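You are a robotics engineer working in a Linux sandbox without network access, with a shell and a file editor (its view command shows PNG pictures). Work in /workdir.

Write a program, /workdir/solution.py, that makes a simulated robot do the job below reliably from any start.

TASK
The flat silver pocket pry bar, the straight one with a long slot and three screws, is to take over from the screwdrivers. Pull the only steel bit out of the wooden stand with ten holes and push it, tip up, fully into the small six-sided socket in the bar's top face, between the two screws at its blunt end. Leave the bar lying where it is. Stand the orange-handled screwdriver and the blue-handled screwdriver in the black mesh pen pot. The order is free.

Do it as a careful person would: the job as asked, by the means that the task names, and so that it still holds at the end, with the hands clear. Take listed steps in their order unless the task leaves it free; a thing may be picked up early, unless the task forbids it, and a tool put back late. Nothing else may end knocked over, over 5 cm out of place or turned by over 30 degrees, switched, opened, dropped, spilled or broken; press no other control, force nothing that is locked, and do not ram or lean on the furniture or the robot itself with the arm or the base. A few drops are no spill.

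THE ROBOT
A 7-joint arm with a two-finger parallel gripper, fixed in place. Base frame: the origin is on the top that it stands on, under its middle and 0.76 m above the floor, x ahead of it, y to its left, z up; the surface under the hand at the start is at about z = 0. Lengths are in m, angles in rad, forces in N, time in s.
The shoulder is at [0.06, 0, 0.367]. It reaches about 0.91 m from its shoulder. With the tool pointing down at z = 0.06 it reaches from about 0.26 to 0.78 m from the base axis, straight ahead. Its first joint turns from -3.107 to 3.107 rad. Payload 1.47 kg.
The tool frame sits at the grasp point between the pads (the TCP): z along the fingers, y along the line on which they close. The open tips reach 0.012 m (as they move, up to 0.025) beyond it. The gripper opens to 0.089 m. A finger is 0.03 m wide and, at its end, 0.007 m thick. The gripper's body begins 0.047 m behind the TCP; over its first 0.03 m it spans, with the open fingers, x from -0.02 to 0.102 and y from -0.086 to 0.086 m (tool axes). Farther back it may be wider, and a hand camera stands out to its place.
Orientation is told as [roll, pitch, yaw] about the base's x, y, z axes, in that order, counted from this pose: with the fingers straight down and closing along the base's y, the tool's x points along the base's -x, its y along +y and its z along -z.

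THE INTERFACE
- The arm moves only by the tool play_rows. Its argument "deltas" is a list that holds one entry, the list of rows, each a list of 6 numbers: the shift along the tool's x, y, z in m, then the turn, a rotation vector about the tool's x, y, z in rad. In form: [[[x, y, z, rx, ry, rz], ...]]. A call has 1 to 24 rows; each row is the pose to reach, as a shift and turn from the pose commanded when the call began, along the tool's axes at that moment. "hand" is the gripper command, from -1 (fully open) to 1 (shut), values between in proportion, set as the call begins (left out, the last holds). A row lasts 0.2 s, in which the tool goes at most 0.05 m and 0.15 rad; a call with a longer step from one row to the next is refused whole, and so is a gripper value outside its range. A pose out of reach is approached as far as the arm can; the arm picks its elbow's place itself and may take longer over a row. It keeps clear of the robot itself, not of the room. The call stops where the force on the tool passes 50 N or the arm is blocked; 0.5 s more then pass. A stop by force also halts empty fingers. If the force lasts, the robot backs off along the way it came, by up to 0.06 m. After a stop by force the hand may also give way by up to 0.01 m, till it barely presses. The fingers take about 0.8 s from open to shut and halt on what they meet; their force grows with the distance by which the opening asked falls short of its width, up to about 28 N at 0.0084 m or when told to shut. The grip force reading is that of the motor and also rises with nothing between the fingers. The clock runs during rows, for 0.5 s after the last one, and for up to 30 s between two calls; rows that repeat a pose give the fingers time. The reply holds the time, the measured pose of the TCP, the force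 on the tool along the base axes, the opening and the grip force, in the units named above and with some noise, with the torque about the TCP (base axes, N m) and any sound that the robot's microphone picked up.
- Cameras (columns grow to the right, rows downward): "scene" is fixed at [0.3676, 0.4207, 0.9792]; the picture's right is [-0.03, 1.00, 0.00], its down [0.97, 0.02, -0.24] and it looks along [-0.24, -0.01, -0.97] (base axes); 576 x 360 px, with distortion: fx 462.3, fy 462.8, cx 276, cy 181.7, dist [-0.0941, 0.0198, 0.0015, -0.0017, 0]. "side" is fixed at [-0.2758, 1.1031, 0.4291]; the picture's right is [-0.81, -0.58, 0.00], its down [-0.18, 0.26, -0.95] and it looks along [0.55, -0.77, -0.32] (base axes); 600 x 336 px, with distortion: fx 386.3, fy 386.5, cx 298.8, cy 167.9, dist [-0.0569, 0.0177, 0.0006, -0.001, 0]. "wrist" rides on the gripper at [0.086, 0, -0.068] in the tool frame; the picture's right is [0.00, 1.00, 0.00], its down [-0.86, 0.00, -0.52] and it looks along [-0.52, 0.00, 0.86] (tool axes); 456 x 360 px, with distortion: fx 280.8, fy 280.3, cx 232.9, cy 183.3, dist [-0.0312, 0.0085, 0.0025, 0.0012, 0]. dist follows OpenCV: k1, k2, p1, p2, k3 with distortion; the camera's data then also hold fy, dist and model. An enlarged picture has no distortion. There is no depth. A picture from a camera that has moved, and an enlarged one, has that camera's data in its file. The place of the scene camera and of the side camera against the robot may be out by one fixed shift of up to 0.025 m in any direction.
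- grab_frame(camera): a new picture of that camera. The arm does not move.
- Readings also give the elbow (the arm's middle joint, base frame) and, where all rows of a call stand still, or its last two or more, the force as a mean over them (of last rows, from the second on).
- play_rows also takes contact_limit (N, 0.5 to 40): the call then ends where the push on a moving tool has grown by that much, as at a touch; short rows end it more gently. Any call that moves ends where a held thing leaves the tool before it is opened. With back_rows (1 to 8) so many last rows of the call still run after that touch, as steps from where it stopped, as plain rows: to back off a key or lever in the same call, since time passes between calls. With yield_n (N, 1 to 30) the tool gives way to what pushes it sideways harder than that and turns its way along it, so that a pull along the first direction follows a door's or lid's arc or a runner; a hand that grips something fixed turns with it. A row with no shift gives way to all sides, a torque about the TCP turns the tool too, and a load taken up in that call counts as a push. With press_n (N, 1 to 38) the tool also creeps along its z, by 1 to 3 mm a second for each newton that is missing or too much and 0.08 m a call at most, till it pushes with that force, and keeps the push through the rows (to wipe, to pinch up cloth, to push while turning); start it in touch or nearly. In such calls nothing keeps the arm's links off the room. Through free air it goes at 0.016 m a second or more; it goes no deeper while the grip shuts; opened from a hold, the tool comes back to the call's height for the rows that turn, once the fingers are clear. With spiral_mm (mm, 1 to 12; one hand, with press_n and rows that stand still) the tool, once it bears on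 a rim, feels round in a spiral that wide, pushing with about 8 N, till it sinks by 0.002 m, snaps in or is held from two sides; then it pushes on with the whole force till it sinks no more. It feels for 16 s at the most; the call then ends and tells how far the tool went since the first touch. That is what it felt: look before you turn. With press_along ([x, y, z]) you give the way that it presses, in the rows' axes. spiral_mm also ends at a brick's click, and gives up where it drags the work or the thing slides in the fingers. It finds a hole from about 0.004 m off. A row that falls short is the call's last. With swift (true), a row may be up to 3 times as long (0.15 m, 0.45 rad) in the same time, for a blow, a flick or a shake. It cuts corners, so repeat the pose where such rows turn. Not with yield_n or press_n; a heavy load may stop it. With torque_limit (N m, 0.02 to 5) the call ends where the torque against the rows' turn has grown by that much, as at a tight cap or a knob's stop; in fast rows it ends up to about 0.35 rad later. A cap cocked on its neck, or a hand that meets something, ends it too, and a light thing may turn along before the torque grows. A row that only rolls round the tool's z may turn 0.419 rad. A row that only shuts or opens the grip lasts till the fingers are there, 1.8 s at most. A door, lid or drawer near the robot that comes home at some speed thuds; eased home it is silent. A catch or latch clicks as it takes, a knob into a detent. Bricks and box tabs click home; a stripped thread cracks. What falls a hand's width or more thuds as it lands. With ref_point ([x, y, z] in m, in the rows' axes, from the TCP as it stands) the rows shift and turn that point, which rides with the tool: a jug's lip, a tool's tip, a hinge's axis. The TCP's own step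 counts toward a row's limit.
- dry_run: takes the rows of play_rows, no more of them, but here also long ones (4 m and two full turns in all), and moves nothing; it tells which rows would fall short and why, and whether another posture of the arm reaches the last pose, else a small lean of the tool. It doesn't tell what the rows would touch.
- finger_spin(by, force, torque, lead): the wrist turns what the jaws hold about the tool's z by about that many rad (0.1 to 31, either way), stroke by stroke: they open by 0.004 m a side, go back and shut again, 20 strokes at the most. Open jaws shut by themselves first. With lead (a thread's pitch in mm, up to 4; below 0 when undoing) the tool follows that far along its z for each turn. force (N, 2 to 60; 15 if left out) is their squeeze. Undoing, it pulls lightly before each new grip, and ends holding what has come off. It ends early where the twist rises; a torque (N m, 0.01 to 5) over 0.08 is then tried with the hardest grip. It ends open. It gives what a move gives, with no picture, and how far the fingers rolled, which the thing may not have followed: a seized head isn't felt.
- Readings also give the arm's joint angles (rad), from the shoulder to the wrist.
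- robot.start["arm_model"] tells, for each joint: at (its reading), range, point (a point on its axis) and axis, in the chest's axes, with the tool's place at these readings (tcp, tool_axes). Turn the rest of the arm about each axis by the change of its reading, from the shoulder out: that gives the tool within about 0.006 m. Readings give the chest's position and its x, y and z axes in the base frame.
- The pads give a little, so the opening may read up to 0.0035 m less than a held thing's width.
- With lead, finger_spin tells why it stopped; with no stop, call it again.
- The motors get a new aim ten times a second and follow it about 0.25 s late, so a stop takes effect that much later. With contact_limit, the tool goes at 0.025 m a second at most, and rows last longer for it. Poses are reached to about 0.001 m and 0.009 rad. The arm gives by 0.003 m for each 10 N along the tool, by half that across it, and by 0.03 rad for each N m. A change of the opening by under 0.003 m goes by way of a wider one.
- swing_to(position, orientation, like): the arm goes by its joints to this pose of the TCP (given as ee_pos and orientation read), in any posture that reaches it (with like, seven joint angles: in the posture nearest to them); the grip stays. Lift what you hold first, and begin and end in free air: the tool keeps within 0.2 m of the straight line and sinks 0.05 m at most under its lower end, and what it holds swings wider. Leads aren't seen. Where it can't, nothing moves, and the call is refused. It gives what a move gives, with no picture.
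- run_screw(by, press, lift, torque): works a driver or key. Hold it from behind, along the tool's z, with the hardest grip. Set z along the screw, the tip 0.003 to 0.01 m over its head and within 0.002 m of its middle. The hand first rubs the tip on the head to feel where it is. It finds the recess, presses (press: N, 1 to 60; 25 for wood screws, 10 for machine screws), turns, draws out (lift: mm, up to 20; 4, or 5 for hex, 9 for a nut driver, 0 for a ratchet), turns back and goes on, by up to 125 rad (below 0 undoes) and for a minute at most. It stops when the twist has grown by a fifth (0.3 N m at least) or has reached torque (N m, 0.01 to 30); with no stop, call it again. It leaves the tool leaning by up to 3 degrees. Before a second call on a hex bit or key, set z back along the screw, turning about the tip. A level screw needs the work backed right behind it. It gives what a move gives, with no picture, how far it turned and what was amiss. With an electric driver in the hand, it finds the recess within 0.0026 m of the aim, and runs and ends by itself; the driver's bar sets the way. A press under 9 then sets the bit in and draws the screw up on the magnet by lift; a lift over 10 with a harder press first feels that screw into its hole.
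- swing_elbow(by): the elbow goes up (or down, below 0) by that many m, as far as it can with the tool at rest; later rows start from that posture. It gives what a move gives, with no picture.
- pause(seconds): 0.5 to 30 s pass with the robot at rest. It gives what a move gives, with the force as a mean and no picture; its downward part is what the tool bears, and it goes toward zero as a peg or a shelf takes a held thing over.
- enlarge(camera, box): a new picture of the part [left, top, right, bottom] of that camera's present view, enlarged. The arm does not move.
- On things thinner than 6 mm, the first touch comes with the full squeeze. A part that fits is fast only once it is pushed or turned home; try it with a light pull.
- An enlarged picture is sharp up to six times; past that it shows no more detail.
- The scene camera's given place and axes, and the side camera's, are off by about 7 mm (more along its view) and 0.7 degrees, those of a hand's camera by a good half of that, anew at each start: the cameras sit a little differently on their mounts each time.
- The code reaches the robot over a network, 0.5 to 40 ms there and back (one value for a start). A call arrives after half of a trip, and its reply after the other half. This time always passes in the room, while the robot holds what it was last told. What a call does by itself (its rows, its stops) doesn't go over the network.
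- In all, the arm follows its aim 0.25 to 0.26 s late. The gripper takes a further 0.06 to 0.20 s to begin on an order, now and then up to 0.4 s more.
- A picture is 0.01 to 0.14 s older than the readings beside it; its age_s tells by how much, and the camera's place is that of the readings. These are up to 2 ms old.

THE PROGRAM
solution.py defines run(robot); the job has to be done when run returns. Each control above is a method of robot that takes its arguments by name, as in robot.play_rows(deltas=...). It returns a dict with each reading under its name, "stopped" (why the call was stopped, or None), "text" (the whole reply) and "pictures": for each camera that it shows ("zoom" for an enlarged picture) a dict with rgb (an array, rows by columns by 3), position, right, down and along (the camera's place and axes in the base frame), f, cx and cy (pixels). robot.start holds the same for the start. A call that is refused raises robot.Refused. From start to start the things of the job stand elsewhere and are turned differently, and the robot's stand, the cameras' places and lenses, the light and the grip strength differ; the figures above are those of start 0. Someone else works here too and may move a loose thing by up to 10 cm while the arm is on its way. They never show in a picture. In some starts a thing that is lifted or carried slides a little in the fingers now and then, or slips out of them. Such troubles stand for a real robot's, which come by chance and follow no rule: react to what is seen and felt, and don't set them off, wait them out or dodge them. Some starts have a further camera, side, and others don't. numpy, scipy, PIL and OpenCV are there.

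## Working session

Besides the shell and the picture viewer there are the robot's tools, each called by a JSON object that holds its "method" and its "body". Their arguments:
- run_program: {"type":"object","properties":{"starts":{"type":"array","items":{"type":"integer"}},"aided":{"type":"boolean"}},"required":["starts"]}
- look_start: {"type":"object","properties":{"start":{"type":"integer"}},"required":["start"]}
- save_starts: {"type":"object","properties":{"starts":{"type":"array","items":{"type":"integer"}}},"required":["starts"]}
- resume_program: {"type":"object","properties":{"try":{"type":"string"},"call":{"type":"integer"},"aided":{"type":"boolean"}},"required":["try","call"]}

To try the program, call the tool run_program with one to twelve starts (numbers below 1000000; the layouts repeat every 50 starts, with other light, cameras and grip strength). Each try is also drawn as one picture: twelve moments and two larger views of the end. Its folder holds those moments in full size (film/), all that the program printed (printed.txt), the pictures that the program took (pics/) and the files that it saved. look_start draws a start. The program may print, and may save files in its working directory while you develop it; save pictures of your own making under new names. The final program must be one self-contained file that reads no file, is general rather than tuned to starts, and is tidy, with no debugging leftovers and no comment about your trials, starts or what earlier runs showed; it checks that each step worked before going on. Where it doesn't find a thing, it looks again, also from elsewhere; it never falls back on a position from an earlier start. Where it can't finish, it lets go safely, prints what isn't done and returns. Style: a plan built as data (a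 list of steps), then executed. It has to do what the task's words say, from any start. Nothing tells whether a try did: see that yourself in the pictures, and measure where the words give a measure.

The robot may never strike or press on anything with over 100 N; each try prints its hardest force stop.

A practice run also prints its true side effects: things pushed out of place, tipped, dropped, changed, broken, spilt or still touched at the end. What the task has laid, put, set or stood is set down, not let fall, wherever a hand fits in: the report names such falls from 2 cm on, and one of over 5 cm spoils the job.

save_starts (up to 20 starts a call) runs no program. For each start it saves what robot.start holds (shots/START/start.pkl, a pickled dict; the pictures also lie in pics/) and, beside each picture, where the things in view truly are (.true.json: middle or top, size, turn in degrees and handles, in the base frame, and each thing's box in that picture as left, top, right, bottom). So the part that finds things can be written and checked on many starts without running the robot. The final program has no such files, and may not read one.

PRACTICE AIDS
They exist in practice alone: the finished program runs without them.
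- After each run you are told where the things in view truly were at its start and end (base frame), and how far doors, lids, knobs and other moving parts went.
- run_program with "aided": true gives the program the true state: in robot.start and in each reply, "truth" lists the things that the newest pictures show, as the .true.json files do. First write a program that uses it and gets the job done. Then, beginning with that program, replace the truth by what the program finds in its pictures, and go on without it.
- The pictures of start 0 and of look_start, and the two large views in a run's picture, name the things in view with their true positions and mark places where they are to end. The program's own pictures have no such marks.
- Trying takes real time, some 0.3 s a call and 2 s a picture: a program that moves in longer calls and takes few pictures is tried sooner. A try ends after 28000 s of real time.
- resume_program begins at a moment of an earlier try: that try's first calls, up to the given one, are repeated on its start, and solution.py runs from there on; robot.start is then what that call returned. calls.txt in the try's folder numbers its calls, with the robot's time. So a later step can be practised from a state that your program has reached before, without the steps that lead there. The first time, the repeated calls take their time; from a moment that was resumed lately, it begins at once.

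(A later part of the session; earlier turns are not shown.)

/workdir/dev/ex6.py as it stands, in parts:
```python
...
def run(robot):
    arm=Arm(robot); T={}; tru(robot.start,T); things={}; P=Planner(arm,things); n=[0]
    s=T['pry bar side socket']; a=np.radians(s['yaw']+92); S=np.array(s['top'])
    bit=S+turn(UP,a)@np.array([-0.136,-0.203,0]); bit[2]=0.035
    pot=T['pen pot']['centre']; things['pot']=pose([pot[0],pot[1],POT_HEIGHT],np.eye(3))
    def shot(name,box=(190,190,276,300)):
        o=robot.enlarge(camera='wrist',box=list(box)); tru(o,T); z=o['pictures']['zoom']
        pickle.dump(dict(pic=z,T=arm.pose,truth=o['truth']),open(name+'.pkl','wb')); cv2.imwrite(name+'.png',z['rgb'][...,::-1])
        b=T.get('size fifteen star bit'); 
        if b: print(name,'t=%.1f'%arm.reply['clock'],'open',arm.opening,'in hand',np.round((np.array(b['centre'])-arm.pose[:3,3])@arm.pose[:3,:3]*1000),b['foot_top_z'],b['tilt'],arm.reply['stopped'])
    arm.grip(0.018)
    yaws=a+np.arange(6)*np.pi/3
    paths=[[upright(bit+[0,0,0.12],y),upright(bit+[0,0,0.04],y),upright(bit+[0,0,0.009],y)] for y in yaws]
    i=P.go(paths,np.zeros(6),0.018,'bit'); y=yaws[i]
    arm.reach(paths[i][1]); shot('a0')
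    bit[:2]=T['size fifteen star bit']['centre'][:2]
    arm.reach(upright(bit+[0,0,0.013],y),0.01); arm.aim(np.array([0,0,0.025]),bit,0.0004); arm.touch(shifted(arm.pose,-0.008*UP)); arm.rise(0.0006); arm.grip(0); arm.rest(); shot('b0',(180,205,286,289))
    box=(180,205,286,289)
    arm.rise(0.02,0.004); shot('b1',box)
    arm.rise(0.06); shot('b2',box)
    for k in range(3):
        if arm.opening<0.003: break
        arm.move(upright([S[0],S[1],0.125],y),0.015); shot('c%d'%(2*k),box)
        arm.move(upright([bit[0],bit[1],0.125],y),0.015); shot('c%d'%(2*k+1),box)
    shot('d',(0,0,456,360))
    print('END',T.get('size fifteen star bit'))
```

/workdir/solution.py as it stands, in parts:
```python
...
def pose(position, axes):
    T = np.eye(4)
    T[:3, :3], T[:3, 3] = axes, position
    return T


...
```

{"method": "run_program", "body": {"starts": [0,1,2,3], "aided": true}}

```text
start 0: the program ran to its end; ended at 40 s after 30 calls; force stops 0; side effects: bit t15 is still touched; picture: runs/008_start0/film.png
truly, at the start (base frame, m): size fifteen star bit middle [0.081, 0.4, 0.023], turned 0.0 degrees; pry bar side socket top [0.217, 0.603, 0.003], turned -92.0 degrees; cross screwdriver middle [0.149, 0.638, 0.011], turned 81.0 degrees; pen pot middle [0.306, 0.411, 0.049], turned 83.0 degrees; flat screwdriver middle [0.318, 0.696, 0.011], turned 60.0 degrees; bit stand middle [0.094, 0.4, 0.01], turned -90.0 degrees; cross bit middle [0.214, 0.526, 0.006], turned -92.0 degrees; pry bar cover plate middle [0.216, 0.562, 0.008], turned -92.0 degrees; pocket pry bar middle [0.215, 0.55, 0.004], turned -92.0 degrees; flat bit middle [0.216, 0.561, 0.006], turned -92.0 degrees
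truly, at the end (base frame, m): size fifteen star bit middle [0.082, 0.399, 0.102], turned -137.0 degrees; pry bar side socket top [0.217, 0.603, 0.003], turned -92.0 degrees; cross screwdriver middle [0.149, 0.638, 0.011], turned 81.0 degrees; pen pot middle [0.306, 0.411, 0.049], turned 83.0 degrees; flat screwdriver middle [0.318, 0.696, 0.011], turned 60.0 degrees; bit stand middle [0.094, 0.4, 0.01], turned -90.0 degrees; tip-end screw middle [0.213, 0.501, 0.007], turned -92.0 degrees; cross bit middle [0.214, 0.526, 0.006], turned -92.0 degrees; pocket pry bar middle [0.215, 0.55, 0.004], turned -92.0 degrees; flat bit middle [0.216, 0.561, 0.006], turned -92.0 degrees; pry bar cover plate middle [0.216, 0.562, 0.008], turned -92.0 degrees; notch screw middle [0.217, 0.586, 0.007], turned -92.0 degrees; socket-end screw middle [0.217, 0.611, 0.007], turned -92.0 degrees; magnetic bit handle middle [0.244, 0.065, 0.011], turned 1.0 degrees; wristwatch middle [0.484, 0.41, 0.005], turned -93.0 degrees
a0 t=4.8 open 0.0178 in hand [ 0.  0. 52.] [0.01, 0.035] 90 None
b0 t=13.3 open 0.0056 in hand [-0. -0. 22.] [0.01, 0.036] 90 None
b1 t=15.0 open 0.0056 in hand [-0.  0. 23.] [0.03, 0.055] 90 None
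b2 t=16.4 open 0.0056 in hand [-0.  0. 22.] [0.09, 0.115] 90 None
c0 t=20.4 open 0.0056 in hand [-0.  0. 22.] [0.09, 0.116] 90 None
c1 t=24.3 open 0.0056 in hand [-0. -0. 23.] [0.089, 0.115] 90 None
c2 t=28.3 open 0.0056 in hand [-1. -0. 22.] [0.09, 0.116] 90 None
c3 t=32.2 open 0.0056 in hand [-0. -0. 23.] [0.09, 0.115] 90 None
c4 t=36.2 open 0.0056 in hand [ 0.  0. 23.] [0.09, 0.115] 90 None
c5 t=40.2 open 0.0056 in hand [-1. -1. 22.] [0.089, 0.115] 90 None
d t=40.2 open 0.0056 in hand [-1. -1. 22.] [0.089, 0.115] 90 None
END {'name': 'size fifteen star bit', 'centre': [0.082, 0.399, 0.102], 'size': [0.025, 0.007, 0.006], 'yaw': -136.0, 'tilt': 90, 'foot_top_z': [0.089, 0.115]}

start 1: the program ran to its end; ended at 19 s after 24 calls; force stops 0; side effects: none; picture: runs/008_start1/film.png
truly, at the start (base frame, m): pry bar side socket top [0.338, 0.553, 0.003], turned -92.0 degrees; cross screwdriver middle [0.172, 0.51, 0.011], turned 168.0 degrees; pen pot middle [0.387, 0.319, 0.049], turned -141.0 degrees; flat screwdriver middle [0.456, 0.481, 0.011], turned 78.0 degrees; threadlocker cap middle [0.535, 0.17, 0.067], turned -80.0 degrees; threadlocker stick middle [0.535, 0.17, 0.034], turned -80.0 degrees; bit stand middle [0.216, 0.35, 0.01], turned -90.0 degrees; cross bit middle [0.335, 0.476, 0.006], turned -92.0 degrees
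truly, at the end (base frame, m): size fifteen star bit middle [0.17, 0.382, 0.003], turned -105.0 degrees; pry bar side socket top [0.338, 0.553, 0.003], turned -92.0 degrees; cross screwdriver middle [0.172, 0.51, 0.011], turned 168.0 degrees; pen pot middle [0.387, 0.319, 0.049], turned -141.0 degrees; flat screwdriver middle [0.456, 0.481, 0.011], turned 78.0 degrees; bit stand middle [0.216, 0.35, 0.01], turned -90.0 degrees; tip-end screw middle [0.334, 0.451, 0.007], turned -92.0 degrees; cross bit middle [0.335, 0.476, 0.006], turned -92.0 degrees; pocket pry bar middle [0.336, 0.5, 0.004], turned -92.0 degrees; flat bit middle [0.337, 0.511, 0.006], turned -92.0 degrees; pry bar cover plate middle [0.337, 0.512, 0.008], turned -92.0 degrees; notch screw middle [0.338, 0.536, 0.007], turned -92.0 degrees; socket-end screw middle [0.338, 0.561, 0.007], turned -92.0 degrees; magnetic bit handle middle [0.244, 0.015, 0.011], turned 1.0 degrees; threadlocker cap middle [0.535, 0.17, 0.067], turned -80.0 degrees; threadlocker stick middle [0.535, 0.17, 0.034], turned -80.0 degrees
a0 t=5.0 open 0.0175 in hand [-0. -0. 54.] [0.01, 0.035] 90 None
b0 t=14.0 open 0.0056 in hand [ 0. -0. 22.] [0.01, 0.035] 90 None
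b1 t=15.6 open 0.0056 in hand [ 0.  0. 22.] [0.03, 0.055] 90 None
b2 t=16.9 open 0.0061 in hand [-1.  1. 73.] [0.038, 0.065] 78 None
c0 t=18.1 open 0.0 in hand [ 13. -22.  73.] [0.038, 0.065] 78 stopped in row 4: the held thing left the tool; the commanded pose is now the measured one
c1 t=19.1 open 0.0 in hand [-4.  1. 73.] [0.038, 0.065] 78 None
d t=19.1 open 0.0 in hand [ 32.  33. 121.] [0.0, 0.006] 180 None
END {'name': 'size fifteen star bit', 'centre': [0.17, 0.382, 0.003], 'size': [0.025, 0.007, 0.006], 'yaw': -105.0, 'tilt': 180, 'foot_top_z': [0.0, 0.006]}

start 2: the program ran to its end; ended at 40 s after 30 calls; force stops 0; side effects: bit t15 is still touched; picture: runs/008_start2/film.png
truly, at the start (base frame, m): pry bar side socket top [0.193, 0.653, 0.003], turned -92.0 degrees; cross screwdriver middle [0.138, 0.713, 0.011], turned -90.0 degrees; pen pot middle [0.275, 0.525, 0.049], turned -37.0 degrees; flat screwdriver middle [0.286, 0.749, 0.011], turned 81.0 degrees; bit stand middle [0.07, 0.45, 0.01], turned -90.0 degrees
truly, at the end (base frame, m): size fifteen star bit middle [0.056, 0.449, 0.102], turned -49.0 degrees; pry bar side socket top [0.193, 0.653, 0.003], turned -92.0 degrees; cross screwdriver middle [0.138, 0.713, 0.011], turned -90.0 degrees; pen pot middle [0.275, 0.525, 0.049], turned -37.0 degrees; flat screwdriver middle [0.286, 0.749, 0.011], turned 81.0 degrees; bit stand middle [0.07, 0.45, 0.01], turned -90.0 degrees; tip-end screw middle [0.189, 0.551, 0.007], turned -92.0 degrees; cross bit middle [0.19, 0.576, 0.006], turned -92.0 degrees; pocket pry bar middle [0.191, 0.6, 0.004], turned -92.0 degrees; flat bit middle [0.192, 0.611, 0.006], turned -92.0 degrees; pry bar cover plate middle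 [0.192, 0.612, 0.008], turned -92.0 degrees; notch screw middle [0.193, 0.636, 0.007], turned -92.0 degrees; socket-end screw middle [0.193, 0.661, 0.007], turned -92.0 degrees; magnetic bit handle middle [0.244, 0.115, 0.011], turned 1.0 degrees; wristwatch middle [0.46, 0.46, 0.005], turned -93.0 degrees
a0 t=4.9 open 0.0179 in hand [-2.  1. 53.] [0.01, 0.035] 90 None
b0 t=13.3 open 0.0059 in hand [ 0.  0. 21.] [0.01, 0.035] 90 None
b1 t=15.1 open 0.0059 in hand [ 0. -0. 21.] [0.03, 0.055] 90 None
b2 t=16.2 open 0.0059 in hand [ 0. -0. 21.] [0.089, 0.115] 90 None
c0 t=20.2 open 0.0059 in hand [-0. -0. 21.] [0.092, 0.118] 90 None
c1 t=24.2 open 0.0059 in hand [-0. -0. 22.] [0.091, 0.117] 90 None
c2 t=28.1 open 0.0059 in hand [-0.  0. 21.] [0.089, 0.115] 90 None
c3 t=32.1 open 0.0059 in hand [ 1. -0. 21.] [0.091, 0.117] 90 None
c4 t=36.1 open 0.0059 in hand [-0.  0. 22.] [0.09, 0.116] 90 None
c5 t=40.0 open 0.0059 in hand [ 0.  1. 22.] [0.09, 0.115] 90 None
d t=40.0 open 0.0059 in hand [ 0.  1. 22.] [0.089, 0.115] 90 None
END {'name': 'size fifteen star bit', 'centre': [0.056, 0.45, 0.102], 'size': [0.025, 0.007, 0.006], 'yaw': -49.0, 'tilt': 90, 'foot_top_z': [0.089, 0.115]}

start 3: the program ran to its end; ended at 18 s after 20 calls; force stops 0; side effects: none; picture: runs/008_start3/film.png
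truly, at the start (base frame, m): pry bar side socket top [0.207, 0.553, 0.003], turned -92.0 degrees; cross screwdriver middle [0.141, 0.645, 0.011], turned -76.0 degrees; pen pot middle [0.334, 0.254, 0.049], turned -167.0 degrees; flat screwdriver middle [0.363, 0.432, 0.011], turned 117.0 degrees; threadlocker cap middle [0.535, 0.17, 0.067], turned -80.0 degrees; threadlocker stick middle [0.535, 0.17, 0.034], turned -80.0 degrees; wristwatch middle [0.475, 0.36, 0.005], turned -93.0 degrees; torch middle [0.565, 0.37, 0.022], turned -86.0 degrees
truly, at the end (base frame, m): size fifteen star bit middle [0.068, 0.366, 0.022], turned 80.0 degrees; pry bar side socket top [0.207, 0.553, 0.003], turned -92.0 degrees; cross screwdriver middle [0.141, 0.645, 0.011], turned -76.0 degrees; pen pot middle [0.334, 0.254, 0.049], turned -167.0 degrees; flat screwdriver middle [0.363, 0.432, 0.011], turned 117.0 degrees; bit stand middle [0.085, 0.35, 0.01], turned -90.0 degrees; tip-end screw middle [0.203, 0.451, 0.007], turned -92.0 degrees; cross bit middle [0.204, 0.476, 0.006], turned -92.0 degrees; pocket pry bar middle [0.205, 0.5, 0.004], turned -92.0 degrees; flat bit middle [0.206, 0.511, 0.006], turned -92.0 degrees; pry bar cover plate middle [0.206, 0.512, 0.008], turned -92.0 degrees; magnetic bit handle middle [0.244, 0.015, 0.011], turned 1.0 degrees; wristwatch middle [0.475, 0.36, 0.005], turned -93.0 degrees
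a0 t=5.8 open 0.0178 in hand [-1. -2. 51.] [0.01, 0.035] 90 None
b0 t=14.8 open 0.0054 in hand [ 1. -0. 22.] [0.01, 0.035] 90 None
b1 t=16.4 open 0.0054 in hand [ 1. -0. 23.] [0.029, 0.055] 90 None
b2 t=17.7 open 0.0001 in hand [ 1.  1. 84.] [0.029, 0.055] 90 None
d t=17.7 open 0.0001 in hand [-12.  12. 104.] [0.019, 0.025] 180 None
END {'name': 'size fifteen star bit', 'centre': [0.068, 0.366, 0.022], 'size': [0.025, 0.007, 0.006], 'yaw': 80.0, 'tilt': 180, 'foot_top_z': [0.019, 0.025]}
```

```bash
cd /workdir; python3 - <<'E'
s=open('dev/ex6.py').read()
s=s.replace("if b: print(name,'t=%.1f'%arm.reply['clock'],'open',arm.opening,'in hand',np.round((np.array(b['centre'])-arm.pose[:3,3])@arm.pose[:3,:3]*1000),b['foot_top_z'],b['tilt'],arm.reply['stopped'])",
"if b: print(name,round(arm.opening*1e3,1),np.round((np.array(b['centre'])-arm.pose[:3,3])@arm.pose[:3,:3]*1000).astype(int).tolist(),b['tilt'],end='; ')")
s=s.replace("    print('END',T.get('size fifteen star bit'))\n","").replace("range(3):","range(2):")
open('dev/ex6.py','w').write(s)
E
cat src/[0-2]*.py dev/ex6.py > solution.py
```

```text
(no output)
```

{"method": "run_program", "body": {"starts": [4,5,6,7,8,9], "aided": true}}

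```text
start 4: the program ran to its end; ended at 33 s after 27 calls; force stops 0; side effects: bit t15 is still touched; picture: runs/009_start4/film.png
truly, at the start (base frame, m): size fifteen star bit middle [0.111, 0.4, 0.023], turned 0.0 degrees; pry bar side socket top [0.247, 0.603, 0.003], turned -92.0 degrees; cross screwdriver middle [0.194, 0.427, 0.011], turned -92.0 degrees; pen pot middle [0.383, 0.457, 0.049], turned 44.0 degrees; flat screwdriver middle [0.386, 0.681, 0.011], turned -89.0 degrees; bit stand middle [0.124, 0.4, 0.01], turned -90.0 degrees; cross bit middle [0.244, 0.526, 0.006], turned -92.0 degrees; pocket pry bar middle [0.245, 0.55, 0.004], turned -92.0 degrees; pry bar cover plate middle [0.245, 0.562, 0.008], turned -92.0 degrees; flat bit middle [0.245, 0.561, 0.006], turned -92.0 degrees
truly, at the end (base frame, m): size fifteen star bit middle [0.109, 0.398, 0.103], turned 64.0 degrees; pry bar side socket top [0.247, 0.603, 0.003], turned -92.0 degrees; cross screwdriver middle [0.194, 0.427, 0.011], turned -92.0 degrees; pen pot middle [0.383, 0.457, 0.049], turned 44.0 degrees; flat screwdriver middle [0.386, 0.681, 0.011], turned -89.0 degrees; bit stand middle [0.124, 0.4, 0.01], turned -90.0 degrees; tip-end screw middle [0.243, 0.501, 0.007], turned -92.0 degrees; cross bit middle [0.244, 0.526, 0.006], turned -92.0 degrees; pocket pry bar middle [0.245, 0.55, 0.004], turned -92.0 degrees; flat bit middle [0.245, 0.561, 0.006], turned -92.0 degrees; pry bar cover plate middle [0.245, 0.562, 0.008], turned -92.0 degrees; notch screw middle [0.247, 0.586, 0.007], turned -92.0 degrees; socket-end screw middle [0.247, 0.611, 0.007], turned -92.0 degrees; magnetic bit handle middle [0.244, 0.065, 0.011],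 turned 1.0 degrees; wristwatch middle [0.514, 0.41, 0.005], turned -93.0 degrees
a0 17.3 [-1, -1, 51] 90; b0 5.8 [-1, -1, 22] 91; b1 5.8 [-1, 0, 22] 91; b2 5.8 [0, 0, 22] 91; c0 5.8 [-1, 0, 22] 91; c1 5.8 [0, 0, 23] 91; c2 5.8 [-1, 0, 22] 91; c3 5.8 [0, 0, 22] 91; d 5.8 [0, 0, 22] 91;

start 5: the program ran to its end; ended at 26 s after 29 calls; force stops 0; side effects: none; picture: runs/009_start5/film.png
truly, at the start (base frame, m): size fifteen star bit middle [0.454, 0.55, 0.023], turned 180.0 degrees; pry bar side socket top [0.318, 0.347, 0.003], turned 88.0 degrees; cross screwdriver middle [0.301, 0.179, 0.011], turned 7.0 degrees; pen pot middle [0.206, 0.647, 0.049], turned 67.0 degrees; flat screwdriver middle [0.236, 0.325, 0.011], turned -117.0 degrees; cross bit middle [0.321, 0.424, 0.006], turned 88.0 degrees; pry bar cover plate middle [0.319, 0.388, 0.008], turned 88.0 degrees; flat bit middle [0.319, 0.389, 0.006], turned 88.0 degrees; pocket pry bar middle [0.32, 0.4, 0.004], turned 88.0 degrees; bit stand middle [0.441, 0.55, 0.01], turned 90.0 degrees; wristwatch middle [0.051, 0.54, 0.005], turned 87.0 degrees; bunch of keys middle [0.031, 0.36, 0.003], turned 120.0 degrees
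truly, at the end (base frame, m): size fifteen star bit middle [0.419, 0.448, 0.003], turned 80.0 degrees; pry bar side socket top [0.318, 0.347, 0.003], turned 88.0 degrees; cross screwdriver middle [0.301, 0.179, 0.011], turned 7.0 degrees; pen pot middle [0.206, 0.647, 0.049], turned 67.0 degrees; flat screwdriver middle [0.236, 0.325, 0.011], turned -117.0 degrees; bit stand middle [0.441, 0.55, 0.01], turned 90.0 degrees; pocket pry bar middle [0.32, 0.4, 0.004], turned 88.0 degrees; flat bit middle [0.319, 0.389, 0.006], turned 88.0 degrees; pry bar cover plate middle [0.319, 0.388, 0.008], turned 88.0 degrees; wristwatch middle [0.051, 0.54, 0.005], turned 87.0 degrees; magnetic bit handle middle [0.206, 0.885, 0.011], turned -179.0 degrees
a0 17.6 [0, 0, 52] 90; b0 5.7 [1, 0, 22] 89; b1 5.7 [0, 0, 23] 89; b2 5.7 [1, 0, 23] 89; c0 0.1 [-24, -11, 122] 0; c1 0.1 [34, -103, 122] 0; d 0.1 [34, -103, 122] 0;

start 6: the program ran to its end; ended at 34 s after 27 calls; force stops 0; side effects: bit t15 is still touched; picture: runs/009_start6/film.png
truly, at the start (base frame, m): size fifteen star bit middle [0.44, 0.219, 0.023], turned -45.0 degrees; pry bar side socket top [0.68, 0.266, 0.003], turned -137.0 degrees; cross screwdriver middle [0.583, 0.368, 0.011], turned 119.0 degrees; pen pot middle [0.366, 0.052, 0.049], turned 58.0 degrees; flat screwdriver middle [0.699, 0.139, 0.011], turned -3.0 degrees; threadlocker cap middle [0.534, -0.223, 0.067], turned -125.0 degrees; threadlocker stick middle [0.534, -0.223, 0.034], turned -125.0 degrees; magnetic bit handle middle [0.219, -0.127, 0.011], turned -44.0 degrees; tin lid middle [0.262, -0.332, 0.057], turned -135.0 degrees
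truly, at the end (base frame, m): size fifteen star bit middle [0.44, 0.218, 0.103], turned 20.0 degrees; pry bar side socket top [0.68, 0.266, 0.003], turned -137.0 degrees; cross screwdriver middle [0.583, 0.368, 0.011], turned 119.0 degrees; pen pot middle [0.366, 0.052, 0.049], turned 58.0 degrees; flat screwdriver middle [0.699, 0.139, 0.011], turned -3.0 degrees; bit stand middle [0.45, 0.209, 0.01], turned -135.0 degrees; tip-end screw middle [0.606, 0.197, 0.007], turned -137.0 degrees; cross bit middle [0.624, 0.214, 0.006], turned -137.0 degrees; pocket pry bar middle [0.641, 0.23, 0.004], turned -137.0 degrees; flat bit middle [0.649, 0.237, 0.006], turned -137.0 degrees; pry bar cover plate middle [0.65, 0.238, 0.008], turned -137.0 degrees; wristwatch middle [0.733, -0.059, 0.005], turned -138.0 degrees; magnetic bit handle middle [0.219, -0.127, 0.011], turned -44.0 degrees
a0 18.1 [-1, 0, 52] 90; b0 5.8 [1, 0, 22] 90; b1 5.8 [2, 0, 23] 90; b2 5.8 [2, 0, 22] 90; c0 5.8 [2, 0, 22] 90; c1 5.8 [2, 0, 22] 90; c2 5.8 [2, 0, 22] 90; c3 5.8 [2, -1, 22] 90; d 5.8 [2, -1, 22] 90;

start 7: the program ran to its end; ended at 31 s after 25 calls; force stops 0; side effects: bit t15 is still touched; picture: runs/009_start7/film.png
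truly, at the start (base frame, m): size fifteen star bit middle [0.011, 0.4, 0.023], turned 0.0 degrees; pry bar side socket top [0.147, 0.603, 0.003], turned -92.0 degrees; cross screwdriver middle [0.048, 0.65, 0.011], turned 0.0 degrees; pen pot middle [0.242, 0.312, 0.049], turned -9.0 degrees; flat screwdriver middle [0.266, 0.687, 0.011], turned 109.0 degrees; tip-end screw middle [0.143, 0.501, 0.007], turned -92.0 degrees; cross bit middle [0.144, 0.526, 0.006], turned -92.0 degrees; pry bar cover plate middle [0.146, 0.562, 0.008], turned -92.0 degrees; pocket pry bar middle [0.145, 0.55, 0.004], turned -92.0 degrees; flat bit middle [0.146, 0.561, 0.006], turned -92.0 degrees; notch screw middle [0.147, 0.586, 0.007], turned -92.0 degrees; socket-end screw middle [0.147, 0.611, 0.007], turned -92.0 degrees; wristwatch middle [0.414, 0.41, 0.005], turned -93.0 degrees; bit stand middle [0.024, 0.4, 0.01], turned -90.0 degrees; bunch of keys middle [0.434, 0.59, 0.003], turned -60.0 degrees; torch middle [0.504, 0.42, 0.022], turned -86.0 degrees
truly, at the end (base frame, m): size fifteen star bit middle [0.011, 0.4, 0.105], turned -90.0 degrees; pry bar side socket top [0.147, 0.603, 0.003], turned -92.0 degrees; cross screwdriver middle [0.048, 0.65, 0.011], turned 0.0 degrees; pen pot middle [0.242, 0.312, 0.049], turned -9.0 degrees; flat screwdriver middle [0.266, 0.687, 0.011], turned 109.0 degrees; bit stand middle [0.024, 0.4, 0.01], turned -90.0 degrees; tip-end screw middle [0.143, 0.501, 0.007], turned -92.0 degrees; cross bit middle [0.144, 0.526, 0.006], turned -92.0 degrees; pocket pry bar middle [0.145, 0.55, 0.004], turned -92.0 degrees; flat bit middle [0.146, 0.561, 0.006], turned -92.0 degrees; pry bar cover plate middle [0.146, 0.562, 0.008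], turned -92.0 degrees; notch screw middle [0.147, 0.586, 0.007], turned -92.0 degrees; socket-end screw middle [0.147, 0.611, 0.007], turned -92.0 degrees; magnetic bit handle middle [0.244, 0.065, 0.011], turned 1.0 degrees; wristwatch middle [0.414, 0.41, 0.005], turned -93.0 degrees
a0 17.8 [0, -1, 52] 90; b0 5.5 [0, 0, 22] 90; b1 5.5 [0, 1, 23] 90; b2 5.5 [0, 0, 22] 90; c0 5.5 [0, 0, 22] 90; c1 5.5 [-1, 0, 23] 90; c2 5.5 [0, 0, 22] 90; c3 5.5 [0, 0, 22] 90; d 5.5 [0, 0, 22] 90;

start 8: the program ran to its end; ended at 31 s after 29 calls; force stops 0; side effects: none; picture: runs/009_start8/film.png
truly, at the start (base frame, m): size fifteen star bit middle [0.023, 0.35, 0.023], turned 0.0 degrees; pry bar side socket top [0.159, 0.553, 0.003], turned -92.0 degrees; cross screwdriver middle [0.199, 0.66, 0.011], turned 146.0 degrees; pen pot middle [0.244, 0.256, 0.049], turned -81.0 degrees; flat screwdriver middle [0.294, 0.452, 0.011], turned -128.0 degrees; bit stand middle [0.036, 0.35, 0.01], turned -90.0 degrees; cross bit middle [0.156, 0.476, 0.006], turned -92.0 degrees; pocket pry bar middle [0.157, 0.5, 0.004], turned -92.0 degrees; pry bar cover plate middle [0.158, 0.512, 0.008], turned -92.0 degrees; flat bit middle [0.158, 0.511, 0.006], turned -92.0 degrees
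truly, at the end (base frame, m): size fifteen star bit middle [0.054, 0.418, 0.003], turned -165.0 degrees; pry bar side socket top [0.159, 0.553, 0.003], turned -92.0 degrees; cross screwdriver middle [0.199, 0.66, 0.011], turned 146.0 degrees; pen pot middle [0.244, 0.256, 0.049], turned -81.0 degrees; flat screwdriver middle [0.294, 0.452, 0.011], turned -128.0 degrees; bit stand middle [0.036, 0.349, 0.01], turned -90.0 degrees; tip-end screw middle [0.155, 0.451, 0.007], turned -92.0 degrees; cross bit middle [0.156, 0.476, 0.006], turned -92.0 degrees; pocket pry bar middle [0.157, 0.5, 0.004], turned -92.0 degrees; flat bit middle [0.158, 0.511, 0.006], turned -92.0 degrees; pry bar cover plate middle [0.158, 0.512, 0.008], turned -92.0 degrees; notch screw middle [0.159, 0.536, 0.007], turned -92.0 degrees; socket-end screw middle [0.159, 0.561, 0.007], turned -92.0 degrees; magnetic bit handle middle [0.244, 0.015, 0.011], turned 1.0 degrees; wristwatch middle [0.426, 0.36, 0.005], turned -93.0 degrees
a0 17.9 [0, 0, 51] 90; b0 5.7 [0, 0, 22] 91; b1 5.7 [-1, 0, 22] 91; b2 5.7 [0, 0, 22] 91; c0 5.7 [0, 0, 23] 90; c1 5.7 [0, -1, 22] 90; c2 0.2 [33, -26, 121] 60; c3 0.2 [-32, 68, 122] 60; d 0.2 [-32, 68, 122] 60;

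start 9: the program ran to its end; ended at 36 s after 32 calls; force stops 0; side effects: bit t15 is still touched; picture: runs/009_start9/film.png
truly, at the start (base frame, m): size fifteen star bit middle [0.234, 0.261, 0.023], turned -45.0 degrees; pry bar side socket top [0.473, 0.308, 0.003], turned -137.0 degrees; cross screwdriver middle [0.636, 0.386, 0.011], turned -149.0 degrees; pen pot middle [0.409, 0.108, 0.049], turned -120.0 degrees; flat screwdriver middle [0.495, 0.233, 0.011], turned 42.0 degrees; bit stand middle [0.243, 0.252, 0.01], turned -135.0 degrees; cross bit middle [0.417, 0.256, 0.006], turned -137.0 degrees; pry bar cover plate middle [0.444, 0.28, 0.008], turned -137.0 degrees; flat bit middle [0.443, 0.28, 0.006], turned -137.0 degrees; pocket pry bar middle [0.435, 0.272, 0.004], turned -137.0 degrees
truly, at the end (base frame, m): size fifteen star bit middle [0.235, 0.261, 0.103], turned -43.0 degrees; pry bar side socket top [0.473, 0.308, 0.003], turned -137.0 degrees; cross screwdriver middle [0.636, 0.386, 0.011], turned -149.0 degrees; pen pot middle [0.409, 0.108, 0.049], turned -120.0 degrees; flat screwdriver middle [0.495, 0.233, 0.011], turned 42.0 degrees; bit stand middle [0.243, 0.252, 0.01], turned -135.0 degrees; tip-end screw middle [0.399, 0.239, 0.007], turned -137.0 degrees; cross bit middle [0.417, 0.256, 0.006], turned -137.0 degrees; pocket pry bar middle [0.435, 0.272, 0.004], turned -137.0 degrees; pry bar cover plate middle [0.444, 0.28, 0.008], turned -137.0 degrees; wristwatch middle [0.526, -0.017, 0.005], turned -138.0 degrees; magnetic bit handle middle [0.183, -0.162, 0.011], turned -44.0 degrees
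a0 17.9 [-2, 0, 52] 90; b0 6.0 [-1, 0, 22] 90; b1 6.0 [-1, 0, 23] 90; b2 6.0 [-1, 0, 23] 90; c0 6.0 [0, 0, 23] 90; c1 6.0 [-1, 0, 22] 90; c2 5.5 [-1, 0, 23] 90; c3 5.5 [-1, 0, 22] 90; d 5.5 [-1, 0, 22] 90;
```

```bash
cd /workdir; ls; ls src dev runs; wc -l src/*; cat src/00_head.py src/10_geometry.py
```

```text
dev
pics
runs
shots
solution.py
src
start0
dev:
base.py
ex1.py
ex2.py
ex3.py
ex4.py
ex5.py
ex6.py
m.py
mont.py
scene0.png
scene1.png
scene2.png
summ.py
t1.py
tr.py
v.png
v2.png

runs:
003_start0
004_start0
005_start0
006_start0
007_start0
008_start0
008_start1
008_start2
008_start3
009_start4
009_start5
009_start6
009_start7
009_start8
009_start9

src:
00_head.py
10_geometry.py
20_arm.py
   44 src/00_head.py
  102 src/10_geometry.py
  201 src/20_arm.py
  347 total
"""Seat the steel bit in the pry bar's socket and stand the two screwdrivers in the pen pot.

Things are found by matching their outlines in top-down maps made from the cameras' pictures: roughly with
the scene camera, then closely with the wrist camera. Hand poses are chosen from many candidates by reach
and clearance. The job is the list of steps in PLAN; every step is checked and, if need be, done again.
Lengths are in m, angles in rad, forces in N.
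"""
from collections import namedtuple
from itertools import product

import cv2
import numpy as np
from scipy.optimize import least_squares
from scipy.spatial.distance import cdist
from scipy.spatial.transform import Rotation

# The hand and the arm.
FULL_OPEN = 0.089
FINGER_REACH = 0.025        # finger tips beyond the TCP, with the jaws nearly shut
FINGER_HALF_WIDTH = 0.015
STRETCHED = 0.5             # elbow angle below which the arm counts as fully stretched

# The things of the job.
STAND_TOP = 0.019
STAND_HOLES = np.array([(0.024 * i, y, 0.0) for i in range(-2, 3) for y in (0.0125, -0.0135)])
BIT_LENGTH = 0.025
BIT_SUNK = 0.009            # depth of the stand's holes
BAR_TOP = 0.0095
SOCKET = np.array([0.053, 0.0, 0.0])
SOCKET_MOUTH = 0.0077       # across flats
SOCKET_FLOOR = 0.0028
DRIVER_AXIS = 0.0115        # height of a lying screwdriver's axis
DRIVER_TIP = 0.086          # from its middle
DRIVER_PROFILE = np.array([(-0.086, 0.008), (-0.081, 0.0125), (-0.033, 0.0128), (-0.017, 0.0092), (-0.007, 0.009),
                           (0.002, 0.011), (0.006, 0.011), (0.0061, 0.003), (0.086, 0.003)])
POT_HEIGHT = 0.098
POT_RADIUS = 0.04
POT_FLOOR = 0.006


class Snag(Exception):
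    """Something did not work out as intended; the step may be tried again."""


UP = np.array([0.0, 0.0, 1.0])
TOOL_DOWN = np.diag([-1.0, 1.0, -1.0])


def unit(v):
    return v / np.linalg.norm(v, axis=-1, keepdims=True)


def heading(angle):
    """Level unit vector(s) at an angle from the base's x."""
    return np.stack([np.cos(angle), np.sin(angle), np.zeros_like(angle)], -1)


def bearing(v):
    return np.arctan2(v[..., 1], v[..., 0])


def wrap(angle, period=2 * np.pi):
    return (angle + period / 2) % period - period / 2


def turn(axis, angle):
    return Rotation.from_rotvec(np.asarray(axis) * np.asarray(angle)[..., None]).as_matrix()


def pose(position, axes):
    T = np.eye(4)
    T[:3, :3], T[:3, 3] = axes, position
    return T


def frame(position, x, z):
    return pose(position, np.c_[x, np.cross(z, x), z])


def shifted(T, by):
    return pose(T[:3, 3] + by, T[:3, :3])


def carry(T, points):
    """Points given in the frame(s) T, expressed in the frame that T is given in."""
    return np.asarray(points) @ np.swapaxes(T[..., :3, :3], -1, -2) + (T[..., None, :3, 3] if T.ndim > 2 else T[:3, 3])


def upright(position, yaw):
    """Tool pose with the fingers straight down."""
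    return pose(position, turn(UP, yaw) @ TOOL_DOWN)


class Kinematics:
    """Batched forward and inverse kinematics, built from the robot's own arm model."""

    def __init__(self, start):
        model = start["arm_model"]
        chest = pose(start["chest position"], np.array(start["chest axes"]).T)
        self.zero = np.array(model["at"])
        self.low, self.high = np.array(model["range"]).T
        self.points = carry(chest, model["point"])
        self.axes = unit(np.array(model["axis"]) @ chest[:3, :3].T)
        self.tool = chest @ pose(model["tcp"], Rotation.from_matrix(np.array(model["tool_axes"]).T).as_matrix())
        self.shoulder = self.points[1]

    def forward(self, q):
        """Tool poses, joint points and joint axes for joint angles of shape (n, 7)."""
        R, p = np.tile(np.eye(3), (len(q), 1, 1)), np.zeros((len(q), 3))
        points, axes = [], []
        for j in range(7):
            points.append(R @ self.points[j] + p)
            axes.append(R @ self.axes[j])
            R = R @ turn(self.axes[j], q[:, j] - self.zero[j])
            p = points[j] - R @ self.points[j]
        T = np.tile(np.eye(4), (len(q), 1, 1))
        T[:, :3, :3], T[:, :3, 3] = R @ self.tool[:3, :3], R @ self.tool[:3, 3] + p
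        return T, np.stack(points, 1), np.stack(axes, 1)

    def solve(self, targets, q=None, rounds=30):
        """Joint angles for tool poses (n, 4, 4) and whether each is met; elbow up unless seeds are given."""
        fresh = q is None
        if fresh:
            q = np.tile([0.0, 0.5, 0.0, 1.7, 0.0, 0.9, 0.0], (len(targets), 1))
            q[:, 0] = bearing(targets[:, :3, 3] - 0.2 * targets[:, :3, 2] - self.shoulder)
            spin = np.swapaxes(self.forward(q)[0][:, :3, :3], 1, 2) @ targets[:, :3, :3]
            q[:, 6] = np.arctan2(spin[:, 1, 0] - spin[:, 0, 1], spin[:, 0, 0] + spin[:, 1, 1])
        for i in range(rounds + 1):
            T, points, axes = self.forward(q)
            twist = Rotation.from_matrix(targets[:, :3, :3] @ np.swapaxes(T[:, :3, :3], 1, 2)).as_rotvec()
            error = np.c_[targets[:, :3, 3] - T[:, :3, 3], 0.3 * twist]
            if i == rounds:
                break
            J = np.swapaxes(np.concatenate([np.cross(axes, T[:, None, :3, 3] - points), 0.3 * axes], 2), 1, 2)
            inverse = np.swapaxes(J, 1, 2) @ np.linalg.inv(J @ np.swapaxes(J, 1, 2) + 3e-4 * np.eye(6))
            drift = np.zeros_like(q)
            if fresh and i < rounds - 8:
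                drift[:, [2, 4]] = -q[:, [2, 4]] * [0.25, 0.1]
            step = drift + (inverse @ (error - (J @ drift[..., None])[..., 0])[..., None])[..., 0]
            q = q + step / np.maximum(1, np.abs(step).max(1, keepdims=True) / 0.4)
            if fresh:
                q[:, 6] = wrap(q[:, 6])
            q[:, :6] = np.clip(q[:, :6], self.low[:6] + 0.05, self.high[:6] - 0.05)
            q[:, 3] = np.maximum(q[:, 3], STRETCHED)
        inside = (q[:, 6] > self.low[6] + 0.1) & (q[:, 6] < self.high[6] - 0.1)
        return q, inside & (np.linalg.norm(error, axis=1) < 0.001)
```

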